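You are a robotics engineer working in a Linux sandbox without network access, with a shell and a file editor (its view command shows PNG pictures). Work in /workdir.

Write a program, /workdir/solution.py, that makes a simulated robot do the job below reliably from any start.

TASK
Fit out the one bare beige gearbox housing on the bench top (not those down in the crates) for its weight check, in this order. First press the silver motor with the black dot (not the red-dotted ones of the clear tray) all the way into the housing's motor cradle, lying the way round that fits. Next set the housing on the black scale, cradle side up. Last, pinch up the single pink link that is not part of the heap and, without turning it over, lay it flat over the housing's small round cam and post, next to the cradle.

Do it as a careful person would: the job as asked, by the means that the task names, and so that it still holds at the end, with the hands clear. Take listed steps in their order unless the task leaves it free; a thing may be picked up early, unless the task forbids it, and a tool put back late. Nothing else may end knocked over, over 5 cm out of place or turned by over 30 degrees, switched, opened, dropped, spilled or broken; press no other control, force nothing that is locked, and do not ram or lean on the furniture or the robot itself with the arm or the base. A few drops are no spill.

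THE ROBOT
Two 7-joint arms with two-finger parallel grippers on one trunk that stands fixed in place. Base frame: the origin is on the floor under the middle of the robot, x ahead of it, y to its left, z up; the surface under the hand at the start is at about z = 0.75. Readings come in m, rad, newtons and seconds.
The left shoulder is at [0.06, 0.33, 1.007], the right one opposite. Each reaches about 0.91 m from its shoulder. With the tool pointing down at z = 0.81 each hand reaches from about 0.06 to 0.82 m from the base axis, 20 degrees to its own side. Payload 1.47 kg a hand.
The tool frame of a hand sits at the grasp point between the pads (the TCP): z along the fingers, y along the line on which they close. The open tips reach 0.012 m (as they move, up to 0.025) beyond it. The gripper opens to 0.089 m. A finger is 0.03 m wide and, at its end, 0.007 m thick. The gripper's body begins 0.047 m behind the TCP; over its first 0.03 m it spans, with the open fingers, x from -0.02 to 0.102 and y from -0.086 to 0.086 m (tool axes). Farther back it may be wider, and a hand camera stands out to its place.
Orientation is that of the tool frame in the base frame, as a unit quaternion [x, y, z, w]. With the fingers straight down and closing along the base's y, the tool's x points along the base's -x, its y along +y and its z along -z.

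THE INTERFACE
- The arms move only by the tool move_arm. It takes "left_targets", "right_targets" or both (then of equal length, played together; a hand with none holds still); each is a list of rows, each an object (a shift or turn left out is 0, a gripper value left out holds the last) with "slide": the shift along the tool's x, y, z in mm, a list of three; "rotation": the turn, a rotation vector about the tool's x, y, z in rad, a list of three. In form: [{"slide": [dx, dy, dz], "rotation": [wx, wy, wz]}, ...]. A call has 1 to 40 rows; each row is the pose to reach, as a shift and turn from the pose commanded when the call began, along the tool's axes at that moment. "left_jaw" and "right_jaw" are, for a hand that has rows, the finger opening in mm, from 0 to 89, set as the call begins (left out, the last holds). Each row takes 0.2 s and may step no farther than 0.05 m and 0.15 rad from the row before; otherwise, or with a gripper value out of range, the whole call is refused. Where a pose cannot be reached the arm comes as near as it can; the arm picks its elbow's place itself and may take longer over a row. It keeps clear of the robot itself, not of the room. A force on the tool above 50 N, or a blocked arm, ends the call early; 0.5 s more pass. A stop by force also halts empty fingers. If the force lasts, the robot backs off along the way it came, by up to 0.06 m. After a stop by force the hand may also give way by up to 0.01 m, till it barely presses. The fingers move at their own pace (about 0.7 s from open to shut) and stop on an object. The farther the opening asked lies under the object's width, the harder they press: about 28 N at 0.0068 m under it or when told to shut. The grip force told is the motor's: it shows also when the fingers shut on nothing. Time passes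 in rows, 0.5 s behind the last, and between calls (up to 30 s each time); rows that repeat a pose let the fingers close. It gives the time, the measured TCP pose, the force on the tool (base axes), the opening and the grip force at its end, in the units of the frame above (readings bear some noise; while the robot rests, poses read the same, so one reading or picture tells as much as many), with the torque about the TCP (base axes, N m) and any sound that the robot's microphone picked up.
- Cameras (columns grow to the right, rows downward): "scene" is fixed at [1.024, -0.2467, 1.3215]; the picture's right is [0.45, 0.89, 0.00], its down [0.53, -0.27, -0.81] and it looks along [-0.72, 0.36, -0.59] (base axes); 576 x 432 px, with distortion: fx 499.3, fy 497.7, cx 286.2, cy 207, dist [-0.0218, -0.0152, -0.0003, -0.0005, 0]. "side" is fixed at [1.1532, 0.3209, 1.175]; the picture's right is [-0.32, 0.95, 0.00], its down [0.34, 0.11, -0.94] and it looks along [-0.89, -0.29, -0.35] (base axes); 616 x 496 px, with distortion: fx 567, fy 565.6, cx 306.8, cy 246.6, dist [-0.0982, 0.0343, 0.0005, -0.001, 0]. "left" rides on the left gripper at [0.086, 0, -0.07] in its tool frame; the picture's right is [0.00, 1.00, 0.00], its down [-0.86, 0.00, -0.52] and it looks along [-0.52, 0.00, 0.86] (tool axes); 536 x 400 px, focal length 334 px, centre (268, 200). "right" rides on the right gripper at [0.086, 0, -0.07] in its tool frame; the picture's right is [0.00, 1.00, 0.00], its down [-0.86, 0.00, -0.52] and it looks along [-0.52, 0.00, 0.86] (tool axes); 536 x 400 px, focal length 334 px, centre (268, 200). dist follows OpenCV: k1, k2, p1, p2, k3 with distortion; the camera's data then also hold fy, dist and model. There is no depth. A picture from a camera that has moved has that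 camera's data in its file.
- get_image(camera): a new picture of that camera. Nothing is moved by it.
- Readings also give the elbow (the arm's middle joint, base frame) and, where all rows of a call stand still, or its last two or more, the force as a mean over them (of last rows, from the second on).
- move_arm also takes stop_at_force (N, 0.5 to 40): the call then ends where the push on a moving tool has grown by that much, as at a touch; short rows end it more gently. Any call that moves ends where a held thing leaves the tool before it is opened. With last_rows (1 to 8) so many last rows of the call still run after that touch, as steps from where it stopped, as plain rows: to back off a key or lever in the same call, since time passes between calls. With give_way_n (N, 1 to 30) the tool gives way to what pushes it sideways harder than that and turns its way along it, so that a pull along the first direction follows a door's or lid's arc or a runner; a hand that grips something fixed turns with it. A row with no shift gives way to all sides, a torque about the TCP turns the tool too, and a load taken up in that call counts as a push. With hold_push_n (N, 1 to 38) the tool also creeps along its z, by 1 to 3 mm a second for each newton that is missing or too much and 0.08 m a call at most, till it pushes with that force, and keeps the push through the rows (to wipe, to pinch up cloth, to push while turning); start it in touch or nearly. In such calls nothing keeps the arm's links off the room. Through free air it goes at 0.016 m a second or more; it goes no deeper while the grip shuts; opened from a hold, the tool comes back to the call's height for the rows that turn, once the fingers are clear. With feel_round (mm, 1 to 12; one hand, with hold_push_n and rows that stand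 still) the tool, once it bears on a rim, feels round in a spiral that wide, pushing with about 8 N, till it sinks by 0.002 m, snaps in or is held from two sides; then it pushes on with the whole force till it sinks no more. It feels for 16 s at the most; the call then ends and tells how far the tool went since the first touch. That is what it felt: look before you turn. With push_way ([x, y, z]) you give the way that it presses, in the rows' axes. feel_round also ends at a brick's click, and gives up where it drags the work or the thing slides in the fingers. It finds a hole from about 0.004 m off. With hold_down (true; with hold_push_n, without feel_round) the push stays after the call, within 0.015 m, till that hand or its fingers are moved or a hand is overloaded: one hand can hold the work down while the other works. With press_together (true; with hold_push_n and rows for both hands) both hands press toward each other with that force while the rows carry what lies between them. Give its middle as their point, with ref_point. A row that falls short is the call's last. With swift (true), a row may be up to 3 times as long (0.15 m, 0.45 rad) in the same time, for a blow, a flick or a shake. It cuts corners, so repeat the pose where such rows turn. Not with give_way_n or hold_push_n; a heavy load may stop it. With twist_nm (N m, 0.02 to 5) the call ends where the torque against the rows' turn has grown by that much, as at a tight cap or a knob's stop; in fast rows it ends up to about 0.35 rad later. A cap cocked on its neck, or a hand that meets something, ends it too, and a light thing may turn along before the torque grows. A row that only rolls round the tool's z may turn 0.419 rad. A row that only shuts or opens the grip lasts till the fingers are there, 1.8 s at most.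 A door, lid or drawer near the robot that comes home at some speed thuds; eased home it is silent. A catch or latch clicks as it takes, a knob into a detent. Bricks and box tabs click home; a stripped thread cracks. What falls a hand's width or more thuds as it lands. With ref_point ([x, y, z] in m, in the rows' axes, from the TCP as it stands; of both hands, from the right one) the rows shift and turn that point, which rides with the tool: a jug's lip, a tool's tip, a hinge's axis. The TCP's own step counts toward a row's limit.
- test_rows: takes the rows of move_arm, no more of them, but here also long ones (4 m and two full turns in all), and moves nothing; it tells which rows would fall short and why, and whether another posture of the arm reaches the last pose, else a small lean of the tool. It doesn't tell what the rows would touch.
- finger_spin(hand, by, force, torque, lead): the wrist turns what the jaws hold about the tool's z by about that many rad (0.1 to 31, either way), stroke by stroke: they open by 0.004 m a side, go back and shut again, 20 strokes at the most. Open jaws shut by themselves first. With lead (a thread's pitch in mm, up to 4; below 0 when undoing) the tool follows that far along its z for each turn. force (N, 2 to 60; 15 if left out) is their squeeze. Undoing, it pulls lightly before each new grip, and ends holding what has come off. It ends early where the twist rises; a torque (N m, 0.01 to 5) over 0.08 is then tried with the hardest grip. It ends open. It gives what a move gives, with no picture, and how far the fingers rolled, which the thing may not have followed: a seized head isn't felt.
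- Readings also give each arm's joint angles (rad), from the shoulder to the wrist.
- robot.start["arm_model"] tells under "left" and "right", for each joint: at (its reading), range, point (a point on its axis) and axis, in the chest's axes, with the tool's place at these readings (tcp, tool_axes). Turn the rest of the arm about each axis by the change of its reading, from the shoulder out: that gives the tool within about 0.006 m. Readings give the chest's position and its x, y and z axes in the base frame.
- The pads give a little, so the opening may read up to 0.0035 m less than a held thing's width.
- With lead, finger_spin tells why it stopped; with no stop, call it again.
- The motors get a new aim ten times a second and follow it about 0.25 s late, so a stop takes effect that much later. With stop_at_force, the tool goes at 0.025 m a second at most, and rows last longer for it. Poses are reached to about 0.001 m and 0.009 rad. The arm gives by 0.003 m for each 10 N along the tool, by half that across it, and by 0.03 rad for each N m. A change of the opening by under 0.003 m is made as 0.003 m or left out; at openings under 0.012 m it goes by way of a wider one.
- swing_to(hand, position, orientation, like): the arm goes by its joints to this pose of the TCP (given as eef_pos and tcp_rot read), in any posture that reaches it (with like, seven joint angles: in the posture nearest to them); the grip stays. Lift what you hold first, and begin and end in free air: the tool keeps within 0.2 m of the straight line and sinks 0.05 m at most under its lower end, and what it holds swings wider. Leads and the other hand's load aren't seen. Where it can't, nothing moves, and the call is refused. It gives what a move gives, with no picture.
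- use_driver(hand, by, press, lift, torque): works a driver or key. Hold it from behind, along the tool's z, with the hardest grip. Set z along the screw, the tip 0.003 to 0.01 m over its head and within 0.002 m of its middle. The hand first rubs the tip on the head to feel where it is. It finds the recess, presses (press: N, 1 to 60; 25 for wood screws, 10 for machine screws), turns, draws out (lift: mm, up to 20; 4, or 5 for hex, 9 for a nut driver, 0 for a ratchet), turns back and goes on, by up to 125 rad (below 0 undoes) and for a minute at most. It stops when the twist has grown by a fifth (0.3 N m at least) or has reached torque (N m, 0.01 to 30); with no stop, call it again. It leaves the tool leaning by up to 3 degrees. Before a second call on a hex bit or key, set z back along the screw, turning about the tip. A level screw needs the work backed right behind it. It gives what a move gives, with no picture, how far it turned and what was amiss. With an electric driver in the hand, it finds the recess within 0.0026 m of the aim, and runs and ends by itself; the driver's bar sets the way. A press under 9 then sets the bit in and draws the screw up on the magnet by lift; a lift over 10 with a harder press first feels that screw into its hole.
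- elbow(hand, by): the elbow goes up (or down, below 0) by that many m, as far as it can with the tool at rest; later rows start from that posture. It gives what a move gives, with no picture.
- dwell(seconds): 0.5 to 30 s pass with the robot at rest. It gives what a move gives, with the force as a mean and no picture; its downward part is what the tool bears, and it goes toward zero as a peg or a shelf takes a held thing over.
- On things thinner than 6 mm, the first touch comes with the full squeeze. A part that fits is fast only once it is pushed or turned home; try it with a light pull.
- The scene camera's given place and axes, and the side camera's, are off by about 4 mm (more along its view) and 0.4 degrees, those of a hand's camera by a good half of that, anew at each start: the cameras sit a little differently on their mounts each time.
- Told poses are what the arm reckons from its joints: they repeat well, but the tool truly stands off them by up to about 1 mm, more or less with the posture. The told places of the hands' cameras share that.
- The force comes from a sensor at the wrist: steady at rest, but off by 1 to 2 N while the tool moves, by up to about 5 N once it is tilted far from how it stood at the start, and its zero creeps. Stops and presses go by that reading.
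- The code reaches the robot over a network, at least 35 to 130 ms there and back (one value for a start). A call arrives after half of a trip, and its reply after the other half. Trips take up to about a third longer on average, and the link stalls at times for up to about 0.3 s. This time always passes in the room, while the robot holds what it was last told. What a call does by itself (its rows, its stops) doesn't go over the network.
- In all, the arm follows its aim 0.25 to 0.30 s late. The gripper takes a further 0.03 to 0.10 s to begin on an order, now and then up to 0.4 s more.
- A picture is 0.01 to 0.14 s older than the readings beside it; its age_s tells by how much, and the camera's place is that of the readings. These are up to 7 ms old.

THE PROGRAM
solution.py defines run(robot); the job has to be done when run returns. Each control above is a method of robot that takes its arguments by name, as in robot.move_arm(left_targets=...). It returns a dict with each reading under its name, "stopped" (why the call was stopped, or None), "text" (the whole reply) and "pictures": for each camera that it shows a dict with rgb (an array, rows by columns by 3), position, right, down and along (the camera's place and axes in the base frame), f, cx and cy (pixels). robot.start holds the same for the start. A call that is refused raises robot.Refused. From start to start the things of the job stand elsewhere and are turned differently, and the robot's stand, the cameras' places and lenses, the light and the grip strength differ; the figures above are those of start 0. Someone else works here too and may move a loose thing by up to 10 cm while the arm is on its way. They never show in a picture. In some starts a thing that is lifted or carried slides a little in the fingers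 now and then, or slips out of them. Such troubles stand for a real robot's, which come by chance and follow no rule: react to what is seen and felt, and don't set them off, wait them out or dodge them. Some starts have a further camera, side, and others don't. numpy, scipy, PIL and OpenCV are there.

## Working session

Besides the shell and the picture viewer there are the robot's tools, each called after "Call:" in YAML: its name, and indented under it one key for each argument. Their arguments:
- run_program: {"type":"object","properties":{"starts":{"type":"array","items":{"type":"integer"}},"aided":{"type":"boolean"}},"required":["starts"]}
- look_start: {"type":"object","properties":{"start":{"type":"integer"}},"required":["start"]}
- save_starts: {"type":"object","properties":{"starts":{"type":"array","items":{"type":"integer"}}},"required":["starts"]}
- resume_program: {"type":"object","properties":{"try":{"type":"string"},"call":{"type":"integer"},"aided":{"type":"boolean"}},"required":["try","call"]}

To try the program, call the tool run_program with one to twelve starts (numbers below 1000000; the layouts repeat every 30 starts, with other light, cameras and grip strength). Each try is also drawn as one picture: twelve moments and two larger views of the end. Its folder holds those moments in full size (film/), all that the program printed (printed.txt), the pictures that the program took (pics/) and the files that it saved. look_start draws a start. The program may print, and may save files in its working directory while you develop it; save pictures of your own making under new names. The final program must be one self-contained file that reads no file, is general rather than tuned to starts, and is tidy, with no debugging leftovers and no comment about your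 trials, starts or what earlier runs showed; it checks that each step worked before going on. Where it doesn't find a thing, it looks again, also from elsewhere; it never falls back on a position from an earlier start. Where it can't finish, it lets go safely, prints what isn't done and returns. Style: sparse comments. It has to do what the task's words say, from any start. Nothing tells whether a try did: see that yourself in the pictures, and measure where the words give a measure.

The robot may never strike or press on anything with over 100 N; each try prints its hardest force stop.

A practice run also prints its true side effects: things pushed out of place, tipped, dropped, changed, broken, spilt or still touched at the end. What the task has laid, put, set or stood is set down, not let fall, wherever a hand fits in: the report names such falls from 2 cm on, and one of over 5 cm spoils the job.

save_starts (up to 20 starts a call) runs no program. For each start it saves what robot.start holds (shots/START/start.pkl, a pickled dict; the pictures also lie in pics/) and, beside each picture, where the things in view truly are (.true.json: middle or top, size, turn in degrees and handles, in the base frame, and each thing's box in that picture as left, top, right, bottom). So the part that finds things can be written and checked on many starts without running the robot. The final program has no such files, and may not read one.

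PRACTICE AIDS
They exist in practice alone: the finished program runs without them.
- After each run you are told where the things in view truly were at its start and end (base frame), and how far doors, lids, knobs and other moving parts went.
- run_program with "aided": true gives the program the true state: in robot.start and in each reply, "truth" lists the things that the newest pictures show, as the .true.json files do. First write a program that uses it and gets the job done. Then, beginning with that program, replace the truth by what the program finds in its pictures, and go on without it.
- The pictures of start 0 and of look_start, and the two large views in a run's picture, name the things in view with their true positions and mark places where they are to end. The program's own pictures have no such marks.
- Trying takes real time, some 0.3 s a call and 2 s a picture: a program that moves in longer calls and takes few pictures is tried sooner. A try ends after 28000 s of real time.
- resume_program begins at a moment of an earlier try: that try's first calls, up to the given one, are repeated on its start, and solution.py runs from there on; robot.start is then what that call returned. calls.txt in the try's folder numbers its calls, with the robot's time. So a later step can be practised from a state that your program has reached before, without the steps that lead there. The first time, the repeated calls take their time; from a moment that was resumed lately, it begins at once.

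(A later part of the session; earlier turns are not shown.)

```bash
sed -n 1,480p /workdir/solution.py
```

```text
"""Fit the motor into the gearbox housing, set the housing on the scale and lay the link on it.

Lengths are in mm and poses are 4x4 matrices. Parts are located by fitting edge models of them to
the hand cameras' pictures; each camera is calibrated against its own fingers.
"""
from contextlib import suppress

import cv2
import numpy as np
from scipy.ndimage import maximum_filter1d
from scipy.spatial.transform import Rotation

UP = np.array([0.0, 0.0, 1.0])
LUMA, WARM, PINK, DARK = range(4)
TABLE, PAN = 750.0, 768.0
PRESS, WEIGH, LAY = STEPS = ("press the motor into its cradle", "set the housing on the scale",
                             "lay the link over the cam and post")


def frame(p=(0, 0, 0), rotvec=(0, 0, 0)):
    t = np.eye(4)
    t[:3, :3] = Rotation.from_rotvec(rotvec).as_matrix()
    t[:3, 3] = p
    return t


def flat(x, y, z, yaw):
    return frame((x, y, z), (0, 0, yaw))


def inv(t):
    out = np.eye(4)
    out[:3, :3] = t[:3, :3].T
    out[:3, 3] = -t[:3, :3].T @ t[:3, 3]
    return out


def apply(t, points):
    return np.asarray(points, float) @ t[:3, :3].T + t[:3, 3]


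def rotvec_of(t):
    return Rotation.from_matrix(t[:3, :3]).as_rotvec()


def yaw_of(t):
    return np.arctan2(t[1, 0], t[0, 0])


def tilt_of(t):
    return np.arccos(np.clip(abs(t[2, 2]), 0, 1))


def leans(pose):
    return tilt_of(pose) > 0.08


def wrap(angle):
    return (angle + np.pi) % (2 * np.pi) - np.pi


def unit(v):
    v = np.asarray(v, float)
    return v / (np.linalg.norm(v, axis=-1, keepdims=True) + 1e-12)


def raised(pose, z):
    return frame((0, 0, z)) @ pose


def levelled(pose, z=None):
    return flat(*pose[:2, 3], pose[2, 3] if z is None else z, yaw_of(pose))


def spacing(a, b):
    return np.linalg.norm(a[:2, 3] - b[:2, 3])


DOWN = frame(rotvec=(np.pi, 0, 0))
MOUNT = frame((85.7, 0, -70.5), (0, -0.5436, 0)) @ flat(0, 0, 0, np.pi / 2)


def pointing_down(x, y, z, heading):
    """Tool pose with the fingers down and the camera on the side that heading points to."""
    return flat(x, y, z, heading) @ DOWN


def overhead(x, y, height):
    """Tool pose at which the hand's camera looks straight down from that height over the table."""
    return flat(x, y, TABLE + height, -np.pi / 2) @ DOWN @ inv(MOUNT)


def tip_reach(opening):
    """How far the finger tips stand beyond the TCP; they swing on 55 mm links."""
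    return np.sqrt(55.0 ** 2 - (opening / 2 - 9.3) ** 2) - 29.6


# ---------------------------------------------------------------- edge models

def edges(points, tangents, normals, channel, signed=True):
    """Rows of point, tangent, the way in which the channel rises, channel, sign known, foot height."""
    rows = np.zeros((len(points), 12))
    rows[:, :3], rows[:, 3:6], rows[:, 6:9] = points, unit(tangents), unit(normals)
    rows[:, 9], rows[:, 10], rows[:, 11] = channel, signed, np.nan
    return rows


def line(a, b, normal, channel=LUMA, signed=True, pitch=1.0):
    a, b = np.array(a, float), np.array(b, float)
    count = max(2, int(np.linalg.norm(b - a) / pitch) + 1)
    return edges(np.linspace(a, b, count), b - a, normal, channel, signed)


def x_edge(x, y0, y1, z, side, **options):
    return line((x, y0, z), (x, y1, z), (side, 0, 0), **options)


def y_edge(y, x0, x1, z, side, **options):
    return line((x0, y, z), (x1, y, z), (0, side, 0), **options)


def arc(x, y, z, r, side, start=0, end=360, channel=LUMA, signed=True, pitch=0.6):
    count = max(4, int(np.radians(end - start) * r / pitch))
    a = np.radians(start + (np.arange(count) + 0.5) * (end - start) / count)
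    out = np.stack([np.cos(a), np.sin(a), 0 * a], -1)
    return edges((x, y, z) + r * out, np.cross(UP, out), side * out, channel, signed)


def outline(rows, channel, foot=0.0):
    """Make top edges of upright walls into a silhouette, seen at the foot where they face the camera."""
    rows = np.vstack(rows)
    rows[:, 9], rows[:, 11] = channel, foot
    return rows


class Model:
    """Edges of a part and its height map, which tells the edges that are hidden."""

    def __init__(self, rows, height=None):
        self.rows = np.vstack(rows)
        self.height = height

    def mirrored(self):
        return Model([self.rows * (1, -1, 1, 1, -1, 1, 1, -1, 1, 1, 1, 1)], lambda x, y: self.height(x, -y))

    def seen_from(self, eye):
        rows = self.rows.copy()
        sil = ~np.isnan(rows[:, 11])
        facing = sil & (np.sum((eye - rows[:, :3]) * rows[:, 6:9], 1) < 0)
        rows[facing, 2] = rows[facing, 11]
        if self.height is None:
            return rows
        start = rows[:, :3] - 0.5 * sil[:, None] * rows[:, 6:9]
        ray = eye - start
        ray /= np.maximum(ray[:, 2:], 1e-3)
        rise = np.arange(-19.0, 19.0, 0.4)
        path = start[:, None] + rise[None, :, None] * ray[:, None]
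        inside = (self.height(path[..., 0], path[..., 1]) > path[..., 2] + 0.15) & (path[..., 2] > 0)
        return rows[~(inside & (sil[:, None] | (rise > 0.7))).any(1)]


def height_map(shapes, half=70.0, cell=0.2):
    """shapes are (mask function, height) pairs; later ones overwrite earlier ones."""
    x, y = np.meshgrid(*[np.arange(-half, half, cell)] * 2)
    grid = np.zeros(x.shape, np.float32)
    for mask, z in shapes:
        grid[mask(x, y)] = z

    def height(px, py):
        col, row = (np.clip(np.round((v + half) / cell), 0, len(grid) - 1).astype(int) for v in (px, py))
        return grid[row, col]
    return height


def box(x0, x1, y0, y1, r=0.0):
    return lambda x, y: np.hypot(x - np.clip(x, x0 + r, x1 - r), y - np.clip(y, y0 + r, y1 - r)) <= r


def disc(cx, cy, r):
    return lambda x, y: np.hypot(x - cx, y - cy) <= r


# ---------------------------------------------------------------- pictures

class View:
    """A hand camera's picture, with the poses of the camera and the tool when it was taken."""

    def __init__(self, picture, opening, correction=np.eye(4)):
        told = np.eye(4)
        axes = np.array([picture[k] for k in ("right", "down", "along")], float).T
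        told[:3, :3] = Rotation.from_matrix(axes).as_matrix()
        told[:3, 3] = 1000 * np.asarray(picture["position"])
        self.tool = told @ inv(MOUNT)
        self.camera = told @ correction
        self.opening = opening
        self.f = picture["f"]
        self.centre = np.array([picture["cx"], picture["cy"]]) - 0.5
        rgb = cv2.GaussianBlur(np.asarray(picture["rgb"], np.float32), (0, 0), 0.5)
        self.size = np.array(rgb.shape[1::-1])
        self.rgb = rgb * self.white_balance(rgb)
        r, g, b = np.moveaxis(self.rgb, -1, 0)
        luma = (r + g + b) / 3
        self.channels = [np.ascontiguousarray(c, np.float32) for c in (luma, r - b, r + b - 2 * g, -luma)]
        self.fingers = self.finger_mask()

    @staticmethod
    def white_balance(rgb):
        pixels = rgb[::4, ::4].reshape(-1, 3)
        top = pixels.max(1)
        pale = pixels[(top - pixels.min(1) < 0.28 * top) & (top > 70) & (top < 250)]
        if len(pale) < 300:
            return np.ones(3, np.float32)
        tint = np.median(pale / pale.mean(1, keepdims=True), 0)
        return (1 / tint).astype(np.float32)

    def project(self, points):
        q = apply(inv(self.camera), points)
        return self.f * q[..., :2] / np.maximum(q[..., 2:], 1.0) + self.centre

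    def ground(self, pixels, z):
        """Where the rays through pixels meet the level z."""
        pixels = np.asarray(pixels, float)
        rays = np.concatenate([(pixels - self.centre) / self.f, np.ones_like(pixels[..., :1])], -1)
        rays = rays @ self.camera[:3, :3].T
        return self.camera[:3, 3] + rays * (z - self.camera[2, 3]) / np.minimum(rays[..., 2:], -1e-3)

    def hull_mask(self, solids, grow=2):
        mask = np.zeros(self.size[::-1], np.uint8)
        for corners in solids:
            pixels = np.clip(self.project(corners), -3000, 3000).astype(np.float32)
            cv2.fillConvexPoly(mask, np.round(cv2.convexHull(pixels)).astype(np.int32), 1)
        return cv2.dilate(mask, np.ones((2 * grow + 1,) * 2, np.uint8)) > 0

    def finger_mask(self):
        y, z = self.opening / 2, tip_reach(self.opening)
        blocks = [(15, y + 2, y + 7, z, z - 40), (14, y, y + 2, z - 1, z - 40), (9, y + 2, y + 15, z - 10, z - 45)]
        solids = [corners_of(-x, x, s * y0, s * y1, z1, z0) for x, y0, y1, z0, z1 in blocks for s in (-1, 1)]
        for s in (-1, 1):
            knuckle = corners_of(-20, 20, s * (y + 1), s * (y + 21), z - 45, z - 31)
            solids.append(np.vstack([knuckle, corners_of(-20, 20, s * 12, s * 50, -50, -48)]))
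        solids.append(corners_of(-30, 30, -60, 60, -60, -42))
        return self.hull_mask([apply(self.tool, s) for s in solids], grow=1)

    def covered(self, mask, pixels):
        inside = np.all((pixels > 2) & (pixels < self.size - 3), -1)
        cols, rows = np.moveaxis(np.clip(np.round(pixels), 0, self.size - 1).astype(int), -1, 0)
        return ~inside | mask[rows, cols]

    def sample(self, image, pixels):
        pixels = pixels.astype(np.float32)
        return cv2.remap(image, pixels[..., 0], pixels[..., 1], cv2.INTER_CUBIC, borderMode=cv2.BORDER_REPLICATE)


def corners_of(x0, x1, y0, y1, z0, z1):
    return np.array([(x, y, z) for x in (x0, x1) for y in (y0, y1) for z in (z0, z1)], float)


def project_edges(view, rows, pose):
    """Pixels of model edge points, with the picture directions along and across the edges."""
    points = apply(pose, rows[:, :3])
    pixels = view.project(points)
    along = unit(view.project(points + 0.2 * rows[:, 3:6] @ pose[:3, :3].T) - pixels)
    side = view.project(points + 0.2 * rows[:, 6:9] @ pose[:3, :3].T) - pixels
    across = along[:, ::-1] * (1, -1)
    return pixels, along, across * np.sign(np.sum(across * side, 1) + 1e-12)[:, None]


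def match_edges(view, rows, pose, reach, mask):
    """For each model edge point, the nearest strong picture edge across it, within reach pixels."""
    pixels, along, across = project_edges(view, rows, pose)
    keep = ~view.covered(mask, pixels)
    rows, pixels, along, across = rows[keep], pixels[keep], along[keep], across[keep]
    if not len(rows):
        return rows, pixels, across, np.zeros(0)
    steps = np.arange(-reach - 1, reach + 1.01, 0.25)
    probe = pixels[:, None] + steps[None, :, None] * across[:, None]
    profile = np.zeros(probe.shape[:2], np.float32)
    for channel in np.unique(rows[:, 9]).astype(int):
        own = rows[:, 9] == channel
        profile[own] = sum(view.sample(view.channels[channel], probe[own] + k * along[own, None])
                           for k in (-0.6, 0.6)) / 2
    level = view.sample(view.channels[LUMA], probe).mean(1, keepdims=True) + 25
    slope = (profile[:, 4:] - profile[:, :-4]) / level
    slope = np.where(rows[:, 10:11] > 0, slope, np.abs(slope))
    left, mid, right = slope[:, :-2], slope[:, 1:-1], slope[:, 2:]
    steps = steps[3:-3]
    peak = (mid >= left) & (mid > right) & ~view.covered(mask, probe[:, 3:-3])
    merit = np.where(peak, mid, 0).clip(0) * np.exp(-0.5 * (steps / (0.8 * reach)) ** 2)
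    pick = (np.arange(len(rows)), merit.argmax(1))
    bend = np.minimum(left[pick] - 2 * mid[pick] + right[pick], -1e-9)
    offset = steps[pick[1]] + 0.25 * np.clip(0.5 * (left[pick] - right[pick]) / bend, -1, 1)
    weight = np.where(merit[pick] > 0, np.clip((mid[pick] - 0.03) / 0.1, 0, 1), 0)
    return rows, pixels + offset[:, None] * across, across, weight


def fit_pose(sights, start, slack, reaches=(5, 3, 2, 1.5, 1.5), prior=None):
    """Fit a pose to (view, model, mask) sights. slack bounds its shift and turn from prior, in its own axes.

    Returns the pose and the share of the visible model edges that the pictures bear out.
    """
    pose = start.copy()
    prior = start if prior is None else prior
    stiffness = np.diag(1 / np.square(slack))
    share = 0.0
    for reach in reaches:
        matches = []
        for view, model, mask in sights:
            rows = model.seen_from(apply(inv(pose), view.camera[:3, 3]))
            matches.append((view, *match_edges(view, rows, pose, reach, mask)))
        if sum(len(m[1]) for m in matches) < 12:
            return pose, 0.0
        for scale in np.geomspace(reach, max(0.3, reach / 5), 5):
            away = inv(prior) @ pose
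            lhs, rhs = stiffness.copy(), stiffness @ np.r_[away[:3, 3], rotvec_of(away)]
            agreed = []
            for view, rows, found, across, weight in matches:
                to_camera = inv(view.camera) @ pose
                q = apply(to_camera, rows[:, :3])
                error = np.sum((view.f * q[:, :2] / q[:, 2:] + view.centre - found) * across, 1)
                pull = np.c_[across, -np.sum(across * q[:, :2], 1) / q[:, 2]] * view.f / q[:, 2:]
                pull = pull @ to_camera[:3, :3]
                jacobian = np.c_[pull, np.cross(rows[:, :3], pull)]
                w = weight / (1 + (error / scale) ** 2) ** 2 / 0.6 ** 2
                lhs += jacobian.T @ (w[:, None] * jacobian)
                rhs += jacobian.T @ (w * error)
                agreed.append(np.minimum(1, 2 * weight) * (np.abs(error) < 0.7))
            step = -np.linalg.solve(lhs, rhs)
            pose = pose @ frame(step[:3], step[3:])
            share = np.concatenate(agreed).mean()
    return pose, share


# ---------------------------------------------------------------- the parts

def finger_model(opening):
    y, z = opening / 2, tip_reach(opening)
    rows = []
    for s in (-1, 1):
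        rows += [line((16.2, s * (y + 2.8), z - 3.3), (16.2, s * (y + 6.2), z - 3.3), UP, pitch=0.3),
                 line((16.2, s * (y + 6.88), z - 4.3), (16.2, s * (y + 6.88), z - 14), (0, s, 0)),
                 line((11, s * (y - 0.03), z - 2.07), (-11, s * (y - 0.03), z - 2.07), (0, -s, 0), pitch=1.5),
                 line((-14.2, s * (y - 0.03), z - 8), (-14.2, s * (y - 0.03), z - 28), (0, -s, 0), pitch=1.5)]
        if opening < 50:
            rows.append(line((7.9, s * (y + 10), z - 12), (7.9, s * (y + 12.5), z - 12), UP, pitch=0.3))
    return Model(rows)


def slot(cx, cy, r, half=1.24, angle=0.869):
    dx, dy = half * np.cos(angle), half * np.sin(angle)

    def mask(x, y):
        k = np.clip(((x - cx) * dx + (y - cy) * dy) / half ** 2, -1, 1)
        return np.hypot(x - cx - k * dx, y - cy - k * dy) <= r
    return mask


# Housing: origin at its foot, y towards the cradle end. Link: x from the small ring to the oval one.
# Motor: origin under its middle, y towards the end cap. Scale: under the pan, x towards the display.
HOUSING_HEIGHT = height_map([
    (box(-29.2, 22.6, -30, 60, 10), 13.5), (box(-27.8, 21.1, -30, 58.4, 8.6), 2), (box(-27.8, 21.1, -19, 23.7), 9.6),
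    (box(-27.8, 21.1, -19, -6.6), 12.3), (box(-29.2, 22.6, -60.5, -18.7), 19.4), (box(-5.3, -4, 24, 54.2), 11.5),
    (disc(3.67, 38.93, 3.6), 19.55), (disc(15.64, 52, 2.5), 14.5), (disc(-24.2, -11.15, 2.3), 14.6),
    (disc(2.75, 15.45, 3.3), 13.8), (disc(2.75, 15.45, 1.9), 18), (disc(18.27, 15.5, 5.5), 14.2),
    (disc(18.27, 15.5, 4.1), 18), (disc(25.4, -38.4, 2.8), 14.8)])
HOUSING_OUTLINE = outline([
    x_edge(-29.24, -17, 49, 13.55, 1, pitch=2), x_edge(-28.97, -58, -21, 18.75, 1, pitch=2),
    x_edge(22.66, 24, 49, 13.55, -1, pitch=2), x_edge(22.66, -17, 8, 13.55, -1, pitch=2),
    y_edge(59.88, -18, 12, 13.55, -1, pitch=2), y_edge(-60.7, -27, 15, 18.75, 1, pitch=2),
    arc(-18.82, 49.46, 13.55, 10.42, -1, 90, 180, pitch=2), arc(12.24, 49.46, 13.55, 10.42, -1, 0, 90, pitch=2)], WARM)
HOUSING_MODEL = Model([
    HOUSING_OUTLINE, arc(18.27, 15.5, 14.23, 5.6, 1, channel=WARM, pitch=0.9),
    arc(17.28, 15.5, 18.29, 1.08, 1, pitch=0.4), arc(2.75, 15.45, 18.01, 0.75, 1, pitch=0.35),
    arc(2.75, 15.45, 18.01, 1.9, -1), arc(3.67, 38.93, 19.56, 1.96, 1), arc(3.67, 38.93, 19.56, 3.6, -1),
    arc(15.63, 51.99, 14.48, 0.92, 1, pitch=0.5), arc(-24.17, -11.14, 14.67, 0.96, 1, pitch=0.5),
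    arc(-20.24, 12.85, 9.57, 1.55, 1), arc(-26.59, -30.65, 19.39, 0.82, 1, pitch=0.5),
    x_edge(-27.82, -14, 48, 13.44, -1, pitch=2), x_edge(21.15, 25, 48, 13.44, 1, pitch=2),
    y_edge(58.39, -18, 12, 13.44, 1, pitch=2), x_edge(-19.89, 17.3, 22.5, 9.64, -1, pitch=0.7),
    x_edge(-12.64, 17.3, 22.5, 9.64, 1, pitch=0.7), y_edge(16.38, -19, -13.5, 9.64, -1, pitch=0.7),
    y_edge(23.66, 6, 14, 9.64, -1), y_edge(6.07, -7, 0.5, 9.64, -1), y_edge(1.66, -7, 0.5, 9.64, 1),
    x_edge(11.97, -39.5, -31, 19.16, -1), x_edge(14.05, -39.5, -31, 19.16, 1)], HOUSING_HEIGHT)

LINK_HEIGHT = height_map([
    (slot(5.2, -0.45, 7.1), 1.3), (box(-8, 0, -2.7, 1.8), 1.6), (slot(5.2, -0.45, 5.8), 1.95),
    (slot(5.2, -0.45, 4.75), 0), (disc(-10.3, -0.47, 3.7), 2.25), (disc(-10.3, -0.47, 2.35), 0),
    (disc(11.32, 6.9, 2.55), 2.5)], half=20, cell=0.1)
LINK_MODEL = Model([
    outline([arc(-10.34, -0.45, 2.69, 3.66, -1, 50, 310)], PINK, 0.08),
    outline([arc(-10.34, -0.45, 2.34, 2.16, 1)], PINK, 0.7),
    outline([arc(6, 0.46, 2.12, 4.7, 1, -45, 145), arc(4.44, -1.4, 2.12, 4.7, 1, 135, 325)], PINK, 0.48),
    outline([arc(6, 0.46, 1.7, 7.12, -1, -48, 18), arc(6, 0.46, 1.7, 7.12, -1, 85, 148),
             arc(4.44, -1.4, 1.7, 7.12, -1, 205, 328)], PINK, -0.13),
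    outline([arc(11.32, 6.99, 2.6, 2.66, -1, -40, 140, pitch=0.5)], PINK),
    outline([y_edge(1.7, -6, -3.5, 2.1, -1, pitch=0.6), y_edge(-2.5, -6, -3.5, 2.1, 1, pitch=0.6)], PINK),
    arc(11.32, 6.99, 2.97, 0.77, 1, pitch=0.5)], LINK_HEIGHT)

MOTOR_MODEL = Model([
    arc(0, 7.38, 15, 2.78, 1, 125, 415, pitch=0.45), y_edge(-6.95, -3.3, 3.3, 15, -1, pitch=0.8),
    y_edge(-6.03, -3.3, 3.3, 15, 1, pitch=0.8), y_edge(-8.68, -5.5, 5.5, 15, 1, signed=False, pitch=1.5),
    *[rows for s in (-1, 1) for rows in (
        x_edge(3.89 * s, -6.6, -6.4, 15, s), y_edge(10.2, 2.5 * s, 6 * s, 14.9, -1, pitch=0.8),
        x_edge(6.69 * s, -8, 9, 15, -s, signed=False, pitch=1.3), y_edge(11.7, 4 * s, 4.8 * s, 15.2, 1, channel=WARM),
        x_edge(3.41 * s, 12.2, 14.6, 15.2, s, channel=WARM, pitch=0.55),
        x_edge(5.4 * s, 12.2, 14.6, 15.2, -s, channel=WARM, pitch=0.55))]])

SCALE_MODEL = Model([
    outline([x_edge(-92, -62, 62, 15.3, 1, pitch=5), x_edge(128.2, -62, 62, 15.3, -1, pitch=5),
             y_edge(-85, -70, 106, 15.3, 1, pitch=5), y_edge(85, -70, 106, 15.3, -1, pitch=5),
             *[arc(x, y, 15.3, 20.6, -1, a, a + 90, pitch=5) for x, y, a in
               ((107.6, 64.4, 0), (-71.4, 64.4, 90), (-71.4, -64.4, 180), (107.6, -64.4, 270))]], DARK, 3),
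    x_edge(91.9, -28, 28, 18, 1, pitch=3), x_edge(116.5, -28, 28, 18, -1, pitch=3),
    y_edge(-30.3, 95, 114, 18, 1, pitch=3), y_edge(30.3, 95, 114, 18, -1, pitch=3)])


# ---------------------------------------------------------------- finding things

ZONE = np.array([(215.0, -430.0), (700.0, 560.0)])
SCALE_BODY, SCALE_PANEL = (-92, 128, -85, 85), (70, 128, -85, 85)


def morph(mask, operation, size):
    kernel = cv2.getStructuringElement(cv2.MORPH_ELLIPSE, (size | 1, size | 1))
    return cv2.morphologyEx(mask.astype(np.uint8), operation, kernel)


def tints(view):
    r, g, b = np.moveaxis(cv2.GaussianBlur(view.rgb, (0, 0), 0.6), -1, 0)
    return (r - b) / (r + 10), (r - g) / (r + 10)


def pink(view):
    warm, red = tints(view)
    return morph((red > 0.2) & (red > 0.8 * warm) & (warm < 0.66), cv2.MORPH_CLOSE, 3) > 0


def dark(view):
    luma = view.channels[LUMA]
    return morph(luma < 0.55 * np.percentile(luma, 80), cv2.MORPH_OPEN, 5) > 0


def housing_rides_along(before, after):
    """Whether the beige housing shows at the same place in two pictures of a hand that has moved."""
    beige = morph((tints(before)[0] > 0.35) & ~pink(before) & ~before.fingers, cv2.MORPH_ERODE, 7) > 0
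    details = [(view.channels[LUMA] - cv2.GaussianBlur(view.channels[LUMA], (0, 0), 4))[beige]
               for view in (before, after)]
    return beige.sum() > 2000 and np.corrcoef(details)[0, 1] > 0.5


def sweep(view, model, z, cell, turns, count):
    """Rough (x, y, yaw) at which the model's edges, taken as lying at level z, best match the picture."""
    seen = view.ground(view.size * np.array([(0, 0), (0, 1), (1, 0), (1, 1)]), z)[:, :2]
    radius = np.hypot(*model.rows[:, :2].T).max()
    low, high = np.maximum(seen.min(0), ZONE[0] - radius), np.minimum(seen.max(0), ZONE[1] + radius)
    if np.any(high - low < 40):
        return []
    grid = np.stack(np.meshgrid(*[np.arange(a, b, cell) for a, b in zip(low, high)], z), -1)[:, :, 0]
    pixels = view.project(grid)
    hidden = morph(view.covered(view.fingers, pixels), cv2.MORPH_DILATE, 3) > 0
    blur = 0.5 * cell * view.f / (view.camera[2, 3] - z)
    level = view.sample(cv2.GaussianBlur(view.channels[LUMA], (0, 0), 4 * blur), pixels) + 25
    rows = model.rows[model.rows[:, 10] > 0]
    slopes = {}
    for channel in np.unique(rows[:, 9]).astype(int):
        image = view.sample(cv2.GaussianBlur(view.channels[channel], (0, 0), blur), pixels)
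        slope = np.array(np.gradient(image))[::-1] / level
        slopes[channel] = slope * ~hidden / np.maximum(np.hypot(*slope), 0.08)
    half = int(radius / cell) + 2
    yaws = np.arange(turns) * 2 * np.pi / turns
    scores = np.zeros((turns, *hidden.shape), np.float32)
    for score, yaw in zip(scores, yaws):
        turn = flat(0, 0, 0, yaw)
        cols, lines, _ = (np.round(apply(turn, rows[:, :3]) / cell).astype(int) + half).T
        normals = apply(turn, rows[:, 6:9])
        for channel, slope in slopes.items():
            for axis in (0, 1):
                kernel = np.zeros((2 * half + 1,) * 2, np.float32)
                np.add.at(kernel, (lines, cols), normals[:, axis] * (rows[:, 9] == channel))
                score += cv2.filter2D(slope[axis], -1, kernel, borderType=cv2.BORDER_CONSTANT)
    best = scores.max(0)
    peaks = np.argwhere(best >= cv2.dilate(best, np.ones((5, 5), np.uint8)))
    peaks = peaks[np.argsort(-best[tuple(peaks.T)])[:count]]
```

```bash
sed -n 480,930p /workdir/solution.py
```

```text
    peaks = peaks[np.argsort(-best[tuple(peaks.T)])[:count]]
    return [(*grid[i, j, :2], yaws[scores[:, i, j].argmax()]) for i, j in peaks]


LYING = (5, 5, 1.5, 0.002, 0.002, 0.3)
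ASKEW = (8, 8, 4, 0.3, 0.3, 0.3)
WIDE, NARROW = (10, 6, 4, 2.5, 1.5, 1.5), (5, 3, 2, 1.5, 1.5)


class Part:
    """A kind of loose part: how it is recognised and how it is held."""
    may_lean, thin, rough = True, False, False

    def solids(self, pose):
        return [apply(pose, corners_of(*block)) for block in self.blocks]

    def fit(self, view, start, slack=LYING, reaches=WIDE, others=()):
        """Pose near start and whether the picture bears it out; others are solids in the way."""
        mask = view.fingers | view.hull_mask(others)
        pose, share = fit_pose([(view, self.model, mask)], start, slack, reaches)
        shown = 1 - view.covered(mask, view.project(apply(pose, self.model.rows[:, :3]))).mean()
        return pose, share if shown > self.least_shown else 0.0

    def leaning(self, view, pose, share, others=()):
        """The given fit of the part lying flat, or one of it lying askew where that is clearly better."""
        if self.may_lean and share <= self.sure:
            askew, better = self.fit(view, pose, ASKEW, WIDE + NARROW, others)
            if better > max(share + 0.15, self.sure + 0.03) and leans(askew) and tilt_of(askew) < 0.9:
                return askew, better
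        return pose, share

    def spot(self, view, levels):
        """The part's pose wherever it lies in the picture, on one of the levels, or None."""
        found = [self.fit(view, flat(x, y, z, yaw), reaches=NARROW) for z in levels
                 for x, y, yaw in sweep(view, self.model, z + self.top, self.cell, self.turns, self.tries)]
        found = sorted((entry for entry in found if self.genuine(view, entry[0])), key=lambda entry: -entry[1])
        for entry in found[:4]:
            pose, share = self.leaning(view, *entry)
            if share > self.sure and self.genuine(view, pose):
                return pose
        return None

    def genuine(self, view, pose):
        return True


class Housing(Part):
    name, model = "housing", HOUSING_MODEL
    blocks = [(-29.3, 28.3, -60.7, 60, 0, 19.6)]
    top, cell, turns, tries = 15.0, 2.0, 120, 5
    least_shown, fair, sure = 0.3, 0.5, 0.62
    width, gape, radius, room, clearance = 52.0, 68.0, 72.0, 76.0, 10.0
    play, slip, depth_doubt = (8, 8, 8, 0.2, 0.2, 0.3), 8.0, 1.5
    crown, drag = (-3, -5, 13), 8
    grip = flat(-3.3, -7, 3 + tip_reach(52), np.pi / 2) @ DOWN


class Motor(Part):
    name, model = "motor", MOTOR_MODEL
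    blocks = [(-10, 10, -9.2, 15.5, 0, 15), (-4, 4, -18.5, 18.5, 3.5, 11.5)]
    top, cell, turns, tries = 15.0, 0.9, 30, 20
    least_shown, fair, sure = 0.6, 0.6, 0.7
    width, gape, radius, room, clearance = 36.4, 48.0, 36.0, 48.0, 5.0
    play, slip, depth_doubt = (3, 3, 0.03, 0.002, 0.002, 0.2), 0.8, 1.0
    seat_play = (0.15, 0.15, 3, 0.1, 0.1, 0.03)
    grip, bite = flat(0, 0, 5.5 + tip_reach(37), 0) @ DOWN, frame((-6, 0, tip_reach(36.4) - 3))
    crown, drag, dot = (0, 2, 15), 4, (0, 7.38, 15)
    pinches = [(0, 0, 0, 36.4), (0, -4, np.pi / 2, 20), (0, 8, np.pi / 2, 20)]
    seat, key = flat(-16.3, 35.72, 1.9, 0), (0, 3, 0)
    rim, sink, window, doubt, skew = 9.4, 3, (1.0, 0.17), (0.2, 0.12), 0.007

    def genuine(self, view, pose):
        """Its dot is black."""
        r, g, _ = view.sample(view.rgb, view.project(apply(pose, self.dot))[None, None])[0, 0]
        return r - g < 0.2 * r + 6


def patch(image, x, y, width, length):
    """For each cell of image, the mean over a rectangle at that offset from it."""
    return np.roll(cv2.blur(image, (width, length)), (-y, -x), (0, 1))


class TumbledMotor(Motor):
    """The motor lying on any other side than its own."""
    rough, shown_at, sure = True, 12, 0.1

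    def signs(self, light, blue, can, busy):
        """The dark cap, the bluish or glaring can and the pinion's teeth, in a row."""
        cap = np.maximum(patch(light, -4, 13, 5, 3), patch(light, 4, 13, 5, 3))
        return [(patch(light, 0, 6, 13, 5) - cap) / 0.5 * (np.abs(patch(blue, 0, 13, 13, 3)) < 0.12),
                np.maximum(patch(light, 0, 20, 13, 3) - cap, -patch(blue, 0, 20, 13, 3)) / 0.4,
                np.minimum(patch(can, 0, 5, 13, 7), patch(can, 0, -3, 13, 7)) / 0.04,
                patch(busy, 0, -14, 3, 7) / 0.17]

    def spot(self, view, levels):
        """Rough pose about the picture's middle, where all of its signs show."""
        luma = np.log(view.channels[LUMA].clip(5))
        tint = view.rgb @ np.float32((-1, 0.5, 0.5)) / np.exp(luma)
        metal = tint + 0.25 * (luma - np.percentile(luma, 85) - 0.03).clip(0)
        images = (luma, tint, metal, np.abs(luma - cv2.GaussianBlur(luma, (0, 0), 2)) * (tint > -0.14))
        grid = np.stack(np.meshgrid(*[np.arange(-90.0, 90)] * 2, self.shown_at), -1)[:, :, 0]
        found = []
        for yaw in np.radians(np.arange(0, 360, 5)):
            points = apply(flat(*view.ground(view.centre, TABLE), yaw), grid)
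            pixels = view.project(points)
            signs = self.signs(*(view.sample(image, pixels) for image in images))
            hidden = patch(view.covered(view.fingers, pixels).astype(np.float32), 0, 0, 15, 37) > 0.1
            score = np.prod(np.tanh(np.maximum(signs, 0)), 0) * ~hidden
            found.append((score.max(), *points.reshape(-1, 3)[score.argmax(), :2], yaw))
        found = np.array(found)
        best = found[found[:, 0].argmax()]
        if best[0] < self.sure:
            return None
        offsets = np.c_[found[:, 1:3] - best[1:3], wrap(found[:, 3] - best[3])]
        weights = found[:, 0] ** 2 * np.all(np.abs(offsets) < (8, 8, 0.5), 1)
        x, y, yaw = best[1:] + np.average(offsets, 0, weights)
        return flat(x, y, TABLE, yaw)


class StandingMotor(TumbledMotor):
    """The motor standing on its end cap."""
    shown_at, sure = 31, 0.18
    pinches = [(0, 0, 0, 20), (0, 0, np.pi / 2, 15)]

    def signs(self, light, blue, can, busy):
        """The cream pinion amid the can's bluish, oblong end."""
        ends = np.minimum(patch(can, 0, 7, 9, 5), patch(can, 0, -7, 9, 5))
        sides = np.minimum(patch(can, 6, 0, 3, 13), patch(can, -6, 0, 3, 13))
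        beside = np.minimum(patch(can, 10, 0, 3, 13), patch(can, -10, 0, 3, 13))
        return [np.minimum(ends, sides) / 0.03, (ends - beside) / 0.03,
                -patch(blue, 0, 0, 3, 3) / 0.05 * (patch(blue, 0, 0, 3, 3) > -0.2), patch(busy, 0, 0, 7, 7) / 0.1]


class Link(Part):
    name, model, thin = "link", LINK_MODEL, True
    blocks = [(-14.2, 0, -4.4, 3.4, 0, 2.7), (-3, 14, -8.7, 9.6, 0, 2.7)]
    top, cell, turns, tries = 1.5, 0.9, 36, 6
    least_shown, fair, sure = 0.6, 0.55, 0.71
    width, gape, radius, room, clearance = 29.2, 36.0, 32.0, 36.0, 5.0
    play, slip, depth_doubt = (3, 3, 0.01, 0.002, 0.002, 0.2), 0.8, 0.01
    seat_play = (3, 3, 0.02, 0.01, 0.01, 0.2)
    grip = flat(1.79, -0.75, tip_reach(35), 0.329 + np.pi / 2) @ DOWN
    crown, drag = (1, 0, 2.3), 3
    pinches = [(1.79, -0.75, 1.9, 29.2), (5.2, -0.45, 0.87, 14.2), (5.2, -0.45, 0, 16.1)]
    seat, key = flat(13.2, 15.98, 14.5, 0), (-10.3, -0.47, 0)
    rim, sink, window, doubt, skew = 3.55, 5, (0.28, 0.28), (0.2, 0.28), 0.022

    def genuine(self, view, pose):
        """It lies apart from the heap."""
        points = view.ground(np.argwhere(pink(view))[:, ::-1], pose[2, 3])
        away = np.linalg.norm(points - pose[:3, 3], axis=1)
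        return np.sum((away > 19) & (away < 40)) < 1.5 * np.sum(away < 19)


class OverturnedLink(Link):
    model, may_lean, fair = LINK_MODEL.mirrored(), False, 0.35
    blocks = [(-14.2, 14, -9.6, 8.7, 0, 2.7)]
    grip = flat(1.79, 0.75, tip_reach(35), np.pi / 2 - 0.329) @ DOWN


class ProppedLink(Link):
    """The link standing against something, too steeply for its outline to be made out."""
    rough, crown, pinches = True, (0, 0, 2.3), [(0, 0, np.pi / 2, 28), (0, 0, 0, 12)]

    def spot(self, view, levels):
        """Middle and long axis of the link-sized pink patch that is nearest to the picture's middle."""
        count, labels = cv2.connectedComponents(morph(pink(view), cv2.MORPH_CLOSE, 7))
        found = []
        for label in range(1, count):
            points = view.ground(np.argwhere(labels == label)[:, ::-1], PAN)
            middle, sides, angle = cv2.minAreaRect(np.float32(points[:, :2]))
            if 14 < max(sides) < 34 and len(points) > 60:
                found.append(flat(*middle, TABLE, np.radians(angle + 90 * (sides[1] > sides[0]))))
        return min(found, default=None, key=lambda pose: spacing(pose, view.camera))


class Scale(Part):
    name, model = "scale", SCALE_MODEL
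    top, cell, turns, tries = 15.3, 3.0, 120, 3
    least_shown, sure, may_lean = 0.85, 0.6, False

    def genuine(self, view, pose):
        """Its display is paler than its other end."""
        lines = [[(x, y, PAN - TABLE) for y in range(-27, 28, 9)] for x in (114, -78)]
        display, other_end = np.median(view.sample(view.channels[LUMA], view.project(apply(pose, lines))), 1)
        return display > 2 * other_end


HOUSING, MOTOR, LINK, SCALE = Housing(), Motor(), Link(), Scale()
TUMBLED, STANDING, OVERTURNED, PROPPED = TumbledMotor(), StandingMotor(), OverturnedLink(), ProppedLink()
WAYS_TO_LIE = {"housing": [HOUSING], "motor": [MOTOR, TUMBLED, STANDING], "link": [OVERTURNED, LINK, PROPPED]}


# ---------------------------------------------------------------- the bench and the hands

class Trouble(Exception):
    """A step went wrong; the job looks again and goes on from what it sees."""


class Stuck(Exception):
    """The job can't be finished."""


class Bench:
    """Height map of the bench top, so that parts can be carried low and set down on a free spot."""
    CELL, CLUTTER, LEDGE = 4.0, 30.0, 22.0

    def __init__(self):
        spans = [np.arange(a, b, self.CELL) for a, b in ZONE.T]
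        self.points = np.stack(np.meshgrid(*spans, TABLE, indexing="ij"), -1)[:, :, 0]
        self.clutter = np.full(self.points.shape[:2], self.CLUTTER, np.float32)
        self.red = np.zeros_like(self.clutter, bool)
        self.scale = None
        self.parts = {}

    def note(self, view):
        """Coloured and dark patches count as things of the clutter's height, thin pink ones as low."""
        top, thin = view.rgb.max(-1), pink(view)
        taken = morph((top - view.rgb.min(-1) > 0.2 * top) | dark(view), cv2.MORPH_OPEN, 5) > 0
        red = morph(tints(view)[1] > 0.33, cv2.MORPH_OPEN, 9) > 0
        pixels = view.project(self.points)
        seen = ~view.covered(view.fingers, pixels)
        height = np.maximum(self.CLUTTER * view.covered(taken & ~thin, pixels), 3 * view.covered(thin, pixels))
        self.clutter[seen], self.red[seen] = height[seen], view.covered(red, pixels)[seen]

    def within(self, pose, block, margin=0.0, points=None):
        x, y, _ = np.moveaxis(apply(inv(levelled(pose)), self.points if points is None else points), -1, 0)
        return (x > block[0] - margin) & (x < block[1] + margin) & (y > block[2] - margin) & (y < block[3] + margin)

    def level_at(self, pose):
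        return PAN if self.scale is not None and self.within(self.scale, SCALE_BODY, 0, pose[:3, 3]) else TABLE

    def on_housing(self, part):
        return part is not HOUSING and self.within(self.parts[HOUSING], HOUSING.blocks[0], 0, self.parts[part][:3, 3])

    def floor(self, pose, block):
        """The highest level of the table, the scale and the housing under a rectangle about pose."""
        housing = self.parts[HOUSING]
        points = apply(pose, np.mgrid[block[0]:block[1]:34j, block[2]:block[3]:17j, :1].reshape(3, -1).T)
        on_top = HOUSING_HEIGHT(*apply(inv(housing), points)[:, :2].T).max()
        level = PAN if self.within(self.scale, SCALE_BODY, 1, points).any() else TABLE
        return max(level, housing[2, 3] + on_top) if on_top else level

    def forget(self, part):
        """Take the part off the map; gives the pose that it had there, if any."""
        pose = self.parts.pop(part, None)
        if pose is not None:
            self.clutter[self.within(pose, part.blocks[0], 20)] = 0
        return pose

    def heights(self, without, clutter=True):
        """Height over the table of each cell, were the given part not there."""
        height = self.clutter * clutter
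        for part, pose in self.parts.items():
            height[self.within(pose, part.blocks[0], 18)] = 0
        if self.scale is not None:
            height[self.within(self.scale, SCALE_BODY, 18)] = 0
            height[self.within(self.scale, SCALE_BODY)] = PAN - TABLE
            height[self.within(self.scale, SCALE_PANEL)] = self.LEDGE
        height[self.red] = self.CLUTTER * clutter
        for part, pose in self.parts.items():
            for block in part.blocks if part is not without else ():
                cells = self.within(pose, block, 2)
                height[cells] = np.maximum(height[cells], pose[2, 3] - TABLE + block[5])
        return height

    def around(self, radius):
        return cv2.getStructuringElement(cv2.MORPH_ELLIPSE, (2 * round(radius / self.CELL) + 1,) * 2)

    def hems_in(self, part):
        """Whether the scale or another part stands where the fingers have to go."""
        pose, reach = self.parts[part], part.gape / 2 + 7
        fingers = self.within(pose @ part.grip, (-15, 15, -reach, reach), 2)
        return self.heights(part, clutter=False)[fingers].max(initial=0) > self.level_at(pose) - TABLE + 5

    def route(self, start, goal, hand):
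        """Points from start to above goal that skim the bench, by a detour where that keeps them lower."""
        highest = cv2.dilate(self.heights(hand.part), self.around(hand.part.radius))
        corners = self.points[::5, ::5].reshape(-1, 3)
        detours = sum(np.linalg.norm((corners - end)[:, :2], axis=1) for end in (start, goal))
        fit = (detours < np.linalg.norm(goal - start) + 100) & hand.reaches(corners) & (corners[:, 0] > 280)
        routes = []
        for corner in [(start + goal) / 2, *corners[fit]]:
            points = np.vstack([np.linspace(a, b, int(np.linalg.norm((b - a)[:2]) / 4) + 2)
                                for a, b in ((start, corner), (corner, goal))])
            cells = np.clip(np.round((points[:, :2] - ZONE[0]) / self.CELL), 0, np.subtract(highest.shape, 1))
            rise = highest[tuple(cells.T.astype(int))]
            points[:, 2] = TABLE + hand.part.clearance + maximum_filter1d(rise, 3)
            routes.append((np.linalg.norm(np.diff(points[:, :2], axis=0), axis=1) @ (1 + (rise[1:] / 16) ** 2), points))
        return np.vstack([start, min(routes, key=lambda entry: entry[0])[1]])

    def free_spot(self, near, part, hands, top=PAN, room=0):
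        """The nearest place with room for the part, on the table or the scale, that all of hands reach."""
        height = self.heights(part)
        level = TABLE + cv2.dilate(height, self.around(max(room, part.radius - 4)))
        free = (level == TABLE + cv2.erode(height, self.around(0.6 * part.radius))) & np.isin(level, (TABLE, top))
        for hand in hands:
            free &= hand.reaches(self.points) & (np.abs(self.points[..., 0] - 460) < 160)
        if not free.any():
            raise Trouble("no room to set the %s down" % part.name)
        spots = np.c_[self.points[free][:, :2], level[free]]
        return flat(*spots[np.linalg.norm(spots - near[:3, 3], axis=1).argmin()], yaw_of(near))


class Hand:
    SAFE = 875.0

    def __init__(self, robot, side):
        self.robot, self.side = robot, side
        self.sign = 1 if side == "left" else -1
        self.shoulder = np.array([60.0, 330.0 * self.sign])
        self.correction = None
        self.part = self.held = None
        self.read(robot.start)

    def read(self, reply):
        self.pose = frame(1000 * np.asarray(reply[self.side + "_eef_pos"]),
                          Rotation.from_quat(reply[self.side + "_tcp_rot"]).as_rotvec())
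        self.opening = 1000 * reply[self.side + "_opening"]
        self.squeeze = reply[self.side + "_grip_force"]
        self.push = reply[self.side + "_wrist_force"][2]
        joints = reply[self.side + "_joint angles"]
        self.wrist = self.sign * joints[6]
        self.wound = joints[5] < 0 or np.abs(joints[:5:2]).max() > 2.2
        self.stopped = reply.get("stopped")

    def run(self, changes, jaw=None, **options):
        """Go through poses given relative to the tool."""
        options[self.side + "_targets"] = [
            {"slide": c[:3, 3].round(2).tolist(), "rotation": rotvec_of(c).round(4).tolist()} for c in changes]
        if jaw is not None:
            options[self.side + "_jaw"] = float(jaw)
        self.read(self.robot.move_arm(**options))

    def step(self, change, pace=40.0, rest=0, **options):
        slide, turn = change[:3, 3], rotvec_of(change)
        count = int(np.clip(np.ceil(max(np.linalg.norm(slide) / pace, np.linalg.norm(turn) / 0.13)), 1, 40 - rest))
        self.run([frame(slide * k / count, turn * k / count) for k in range(1, count + 1)] + [change] * rest, **options)

    def move(self, target, **options):
        self.step(inv(self.pose) @ target, **options)

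    def lift(self, z, **options):
        self.step(frame(z * self.pose[2, :3]), **options)

    def jaws(self, opening):
        self.step(np.eye(4), jaw=opening, rest=3)

    def touch(self, depth, force=2.0):
        """Go down by depth at most; tells whether something was met."""
        self.lift(-depth, pace=1.5, stop_at_force=force)
        return self.stopped is not None

    def reaches(self, points):
        return (np.linalg.norm(points[..., :2] - self.shoulder, axis=-1) < 670) & (self.sign * points[..., 1] > -200)

    def bearing(self, pose):
        return np.arctan2(*(pose[:2, 3] - self.shoulder)[::-1])

    def twist(self, pose):
        """The wrist's turn at pose; it can't go through half a turn."""
        return wrap(yaw_of(pose) - self.bearing(pose))

    def easiest(self, pose):
        """The tool pose itself or turned by half a turn, whichever twists the wrist less."""
        return min(pose, pose @ flat(0, 0, 0, np.pi), key=lambda option: abs(self.twist(option)))

    def turn_to(self, target):
        """The turn about the vertical that leads to target the way round that the wrist allows."""
        now = self.wrist + wrap(self.twist(self.pose) - self.wrist)
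        return self.twist(target) - now + wrap(self.bearing(target) - self.bearing(self.pose))

    def is_at(self, target):
        miss = inv(self.pose) @ target
        return np.linalg.norm(miss[:3, 3]) < 4 and np.linalg.norm(rotvec_of(miss)) < 0.04

    def unwind(self):
        """Swing the arm back to its usual posture, with the elbow up."""
        self.lift(max(0.0, 950 - self.pose[2, 3]))
        with suppress(self.robot.Refused):
            self.read(self.robot.swing_to(hand=self.side, position=[0.42, 0.33 * self.sign, 0.97],
                                          orientation=[1, 0, 0, 0], like=[0, 0, 0, 2, 0, 1.2, 0]))

    def travel(self, target, jaw):
        if spacing(self.pose, target) > 25 or abs(self.turn_to(target)) > 0.5:
            if self.pose[2, 3] < self.SAFE - 5:
                self.lift(self.SAFE - self.pose[2, 3])
            above = raised(target, max(0, self.SAFE - target[2, 3]))
            for _ in range(3):
                turn = self.turn_to(above)
                if abs(turn) < 2.6:
                    break
                part = 2.2 / abs(turn)
                self.move(frame(part * (above - self.pose)[:3, 3]) @ self.pose
                          @ frame(rotvec=part * turn * self.pose[2, :3]))
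            if above[2, 3] > target[2, 3]:
                self.move(above, jaw=jaw)
        self.move(target, jaw=jaw, rest=2)

    def go(self, target, jaw=None, exact=True):
        """Take the empty hand to target, over the top of everything on the bench."""
        for attempt in range(3):
            if self.wound or attempt == 2:
                self.unwind()
            self.travel(target, jaw)
            if not exact or self.is_at(target) and (attempt or not self.wound):
                return
        raise Trouble("the %s arm fell short of a pose" % self.side)

    def park(self):
        home = pointing_down(330, 430 * self.sign, 950, 0)
        if spacing(self.pose, home) > 25:
            self.go(home, exact=False)

    def look(self):
        picture = self.robot.get_image(camera=self.side)["pictures"][self.side]
        return View(picture, self.opening, np.eye(4) if self.correction is None else self.correction)

    def calibrate(self):
        """Find how the camera sits on its mount from where it sees the fingers, against the pale bench."""
        for x, y in ((380, 250), (340, 180), (420, 320)):
            self.go(pointing_down(x, y * self.sign, 825, -self.sign * np.pi / 2))
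            sights = []
            for opening in (89, 20):
                self.jaws(opening)
                view = self.look()
                view.camera = MOUNT
                sights.append((view, finger_model(self.opening), np.zeros_like(view.fingers)))
            tool, share = fit_pose(sights, np.eye(4), [1.5] * 3 + [0.004] * 3, (12, 6, 3, 1.5, 1.5))
            if share > 0.85:
                break
        self.correction = inv(MOUNT) @ inv(tool) @ MOUNT if share > 0.5 else np.eye(4)

    def check_hold(self, view):
        """Pose of the held part. Raises if it has gone or has shifted."""
        part = self.part
        expected = view.tool @ self.held
        pose, share = part.fit(view, expected, part.play, (6, 4, 2.5, 1.5, 1.5))
        slip = inv(expected) @ pose
        if self.squeeze < 5 or self.opening < part.width - 2.5:
            raise Trouble("the %s left the fingers" % part.name)
        if share < part.fair or max(np.linalg.norm(slip[:3, 3]), 15 * np.linalg.norm(rotvec_of(slip))) > part.slip:
            raise Trouble("the %s shifted in the fingers" % part.name)
        return pose


# ---------------------------------------------------------------- the job

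class Belief:
    """Where a narrow opening may lie about its expected place, given the places that didn't enter it."""
```

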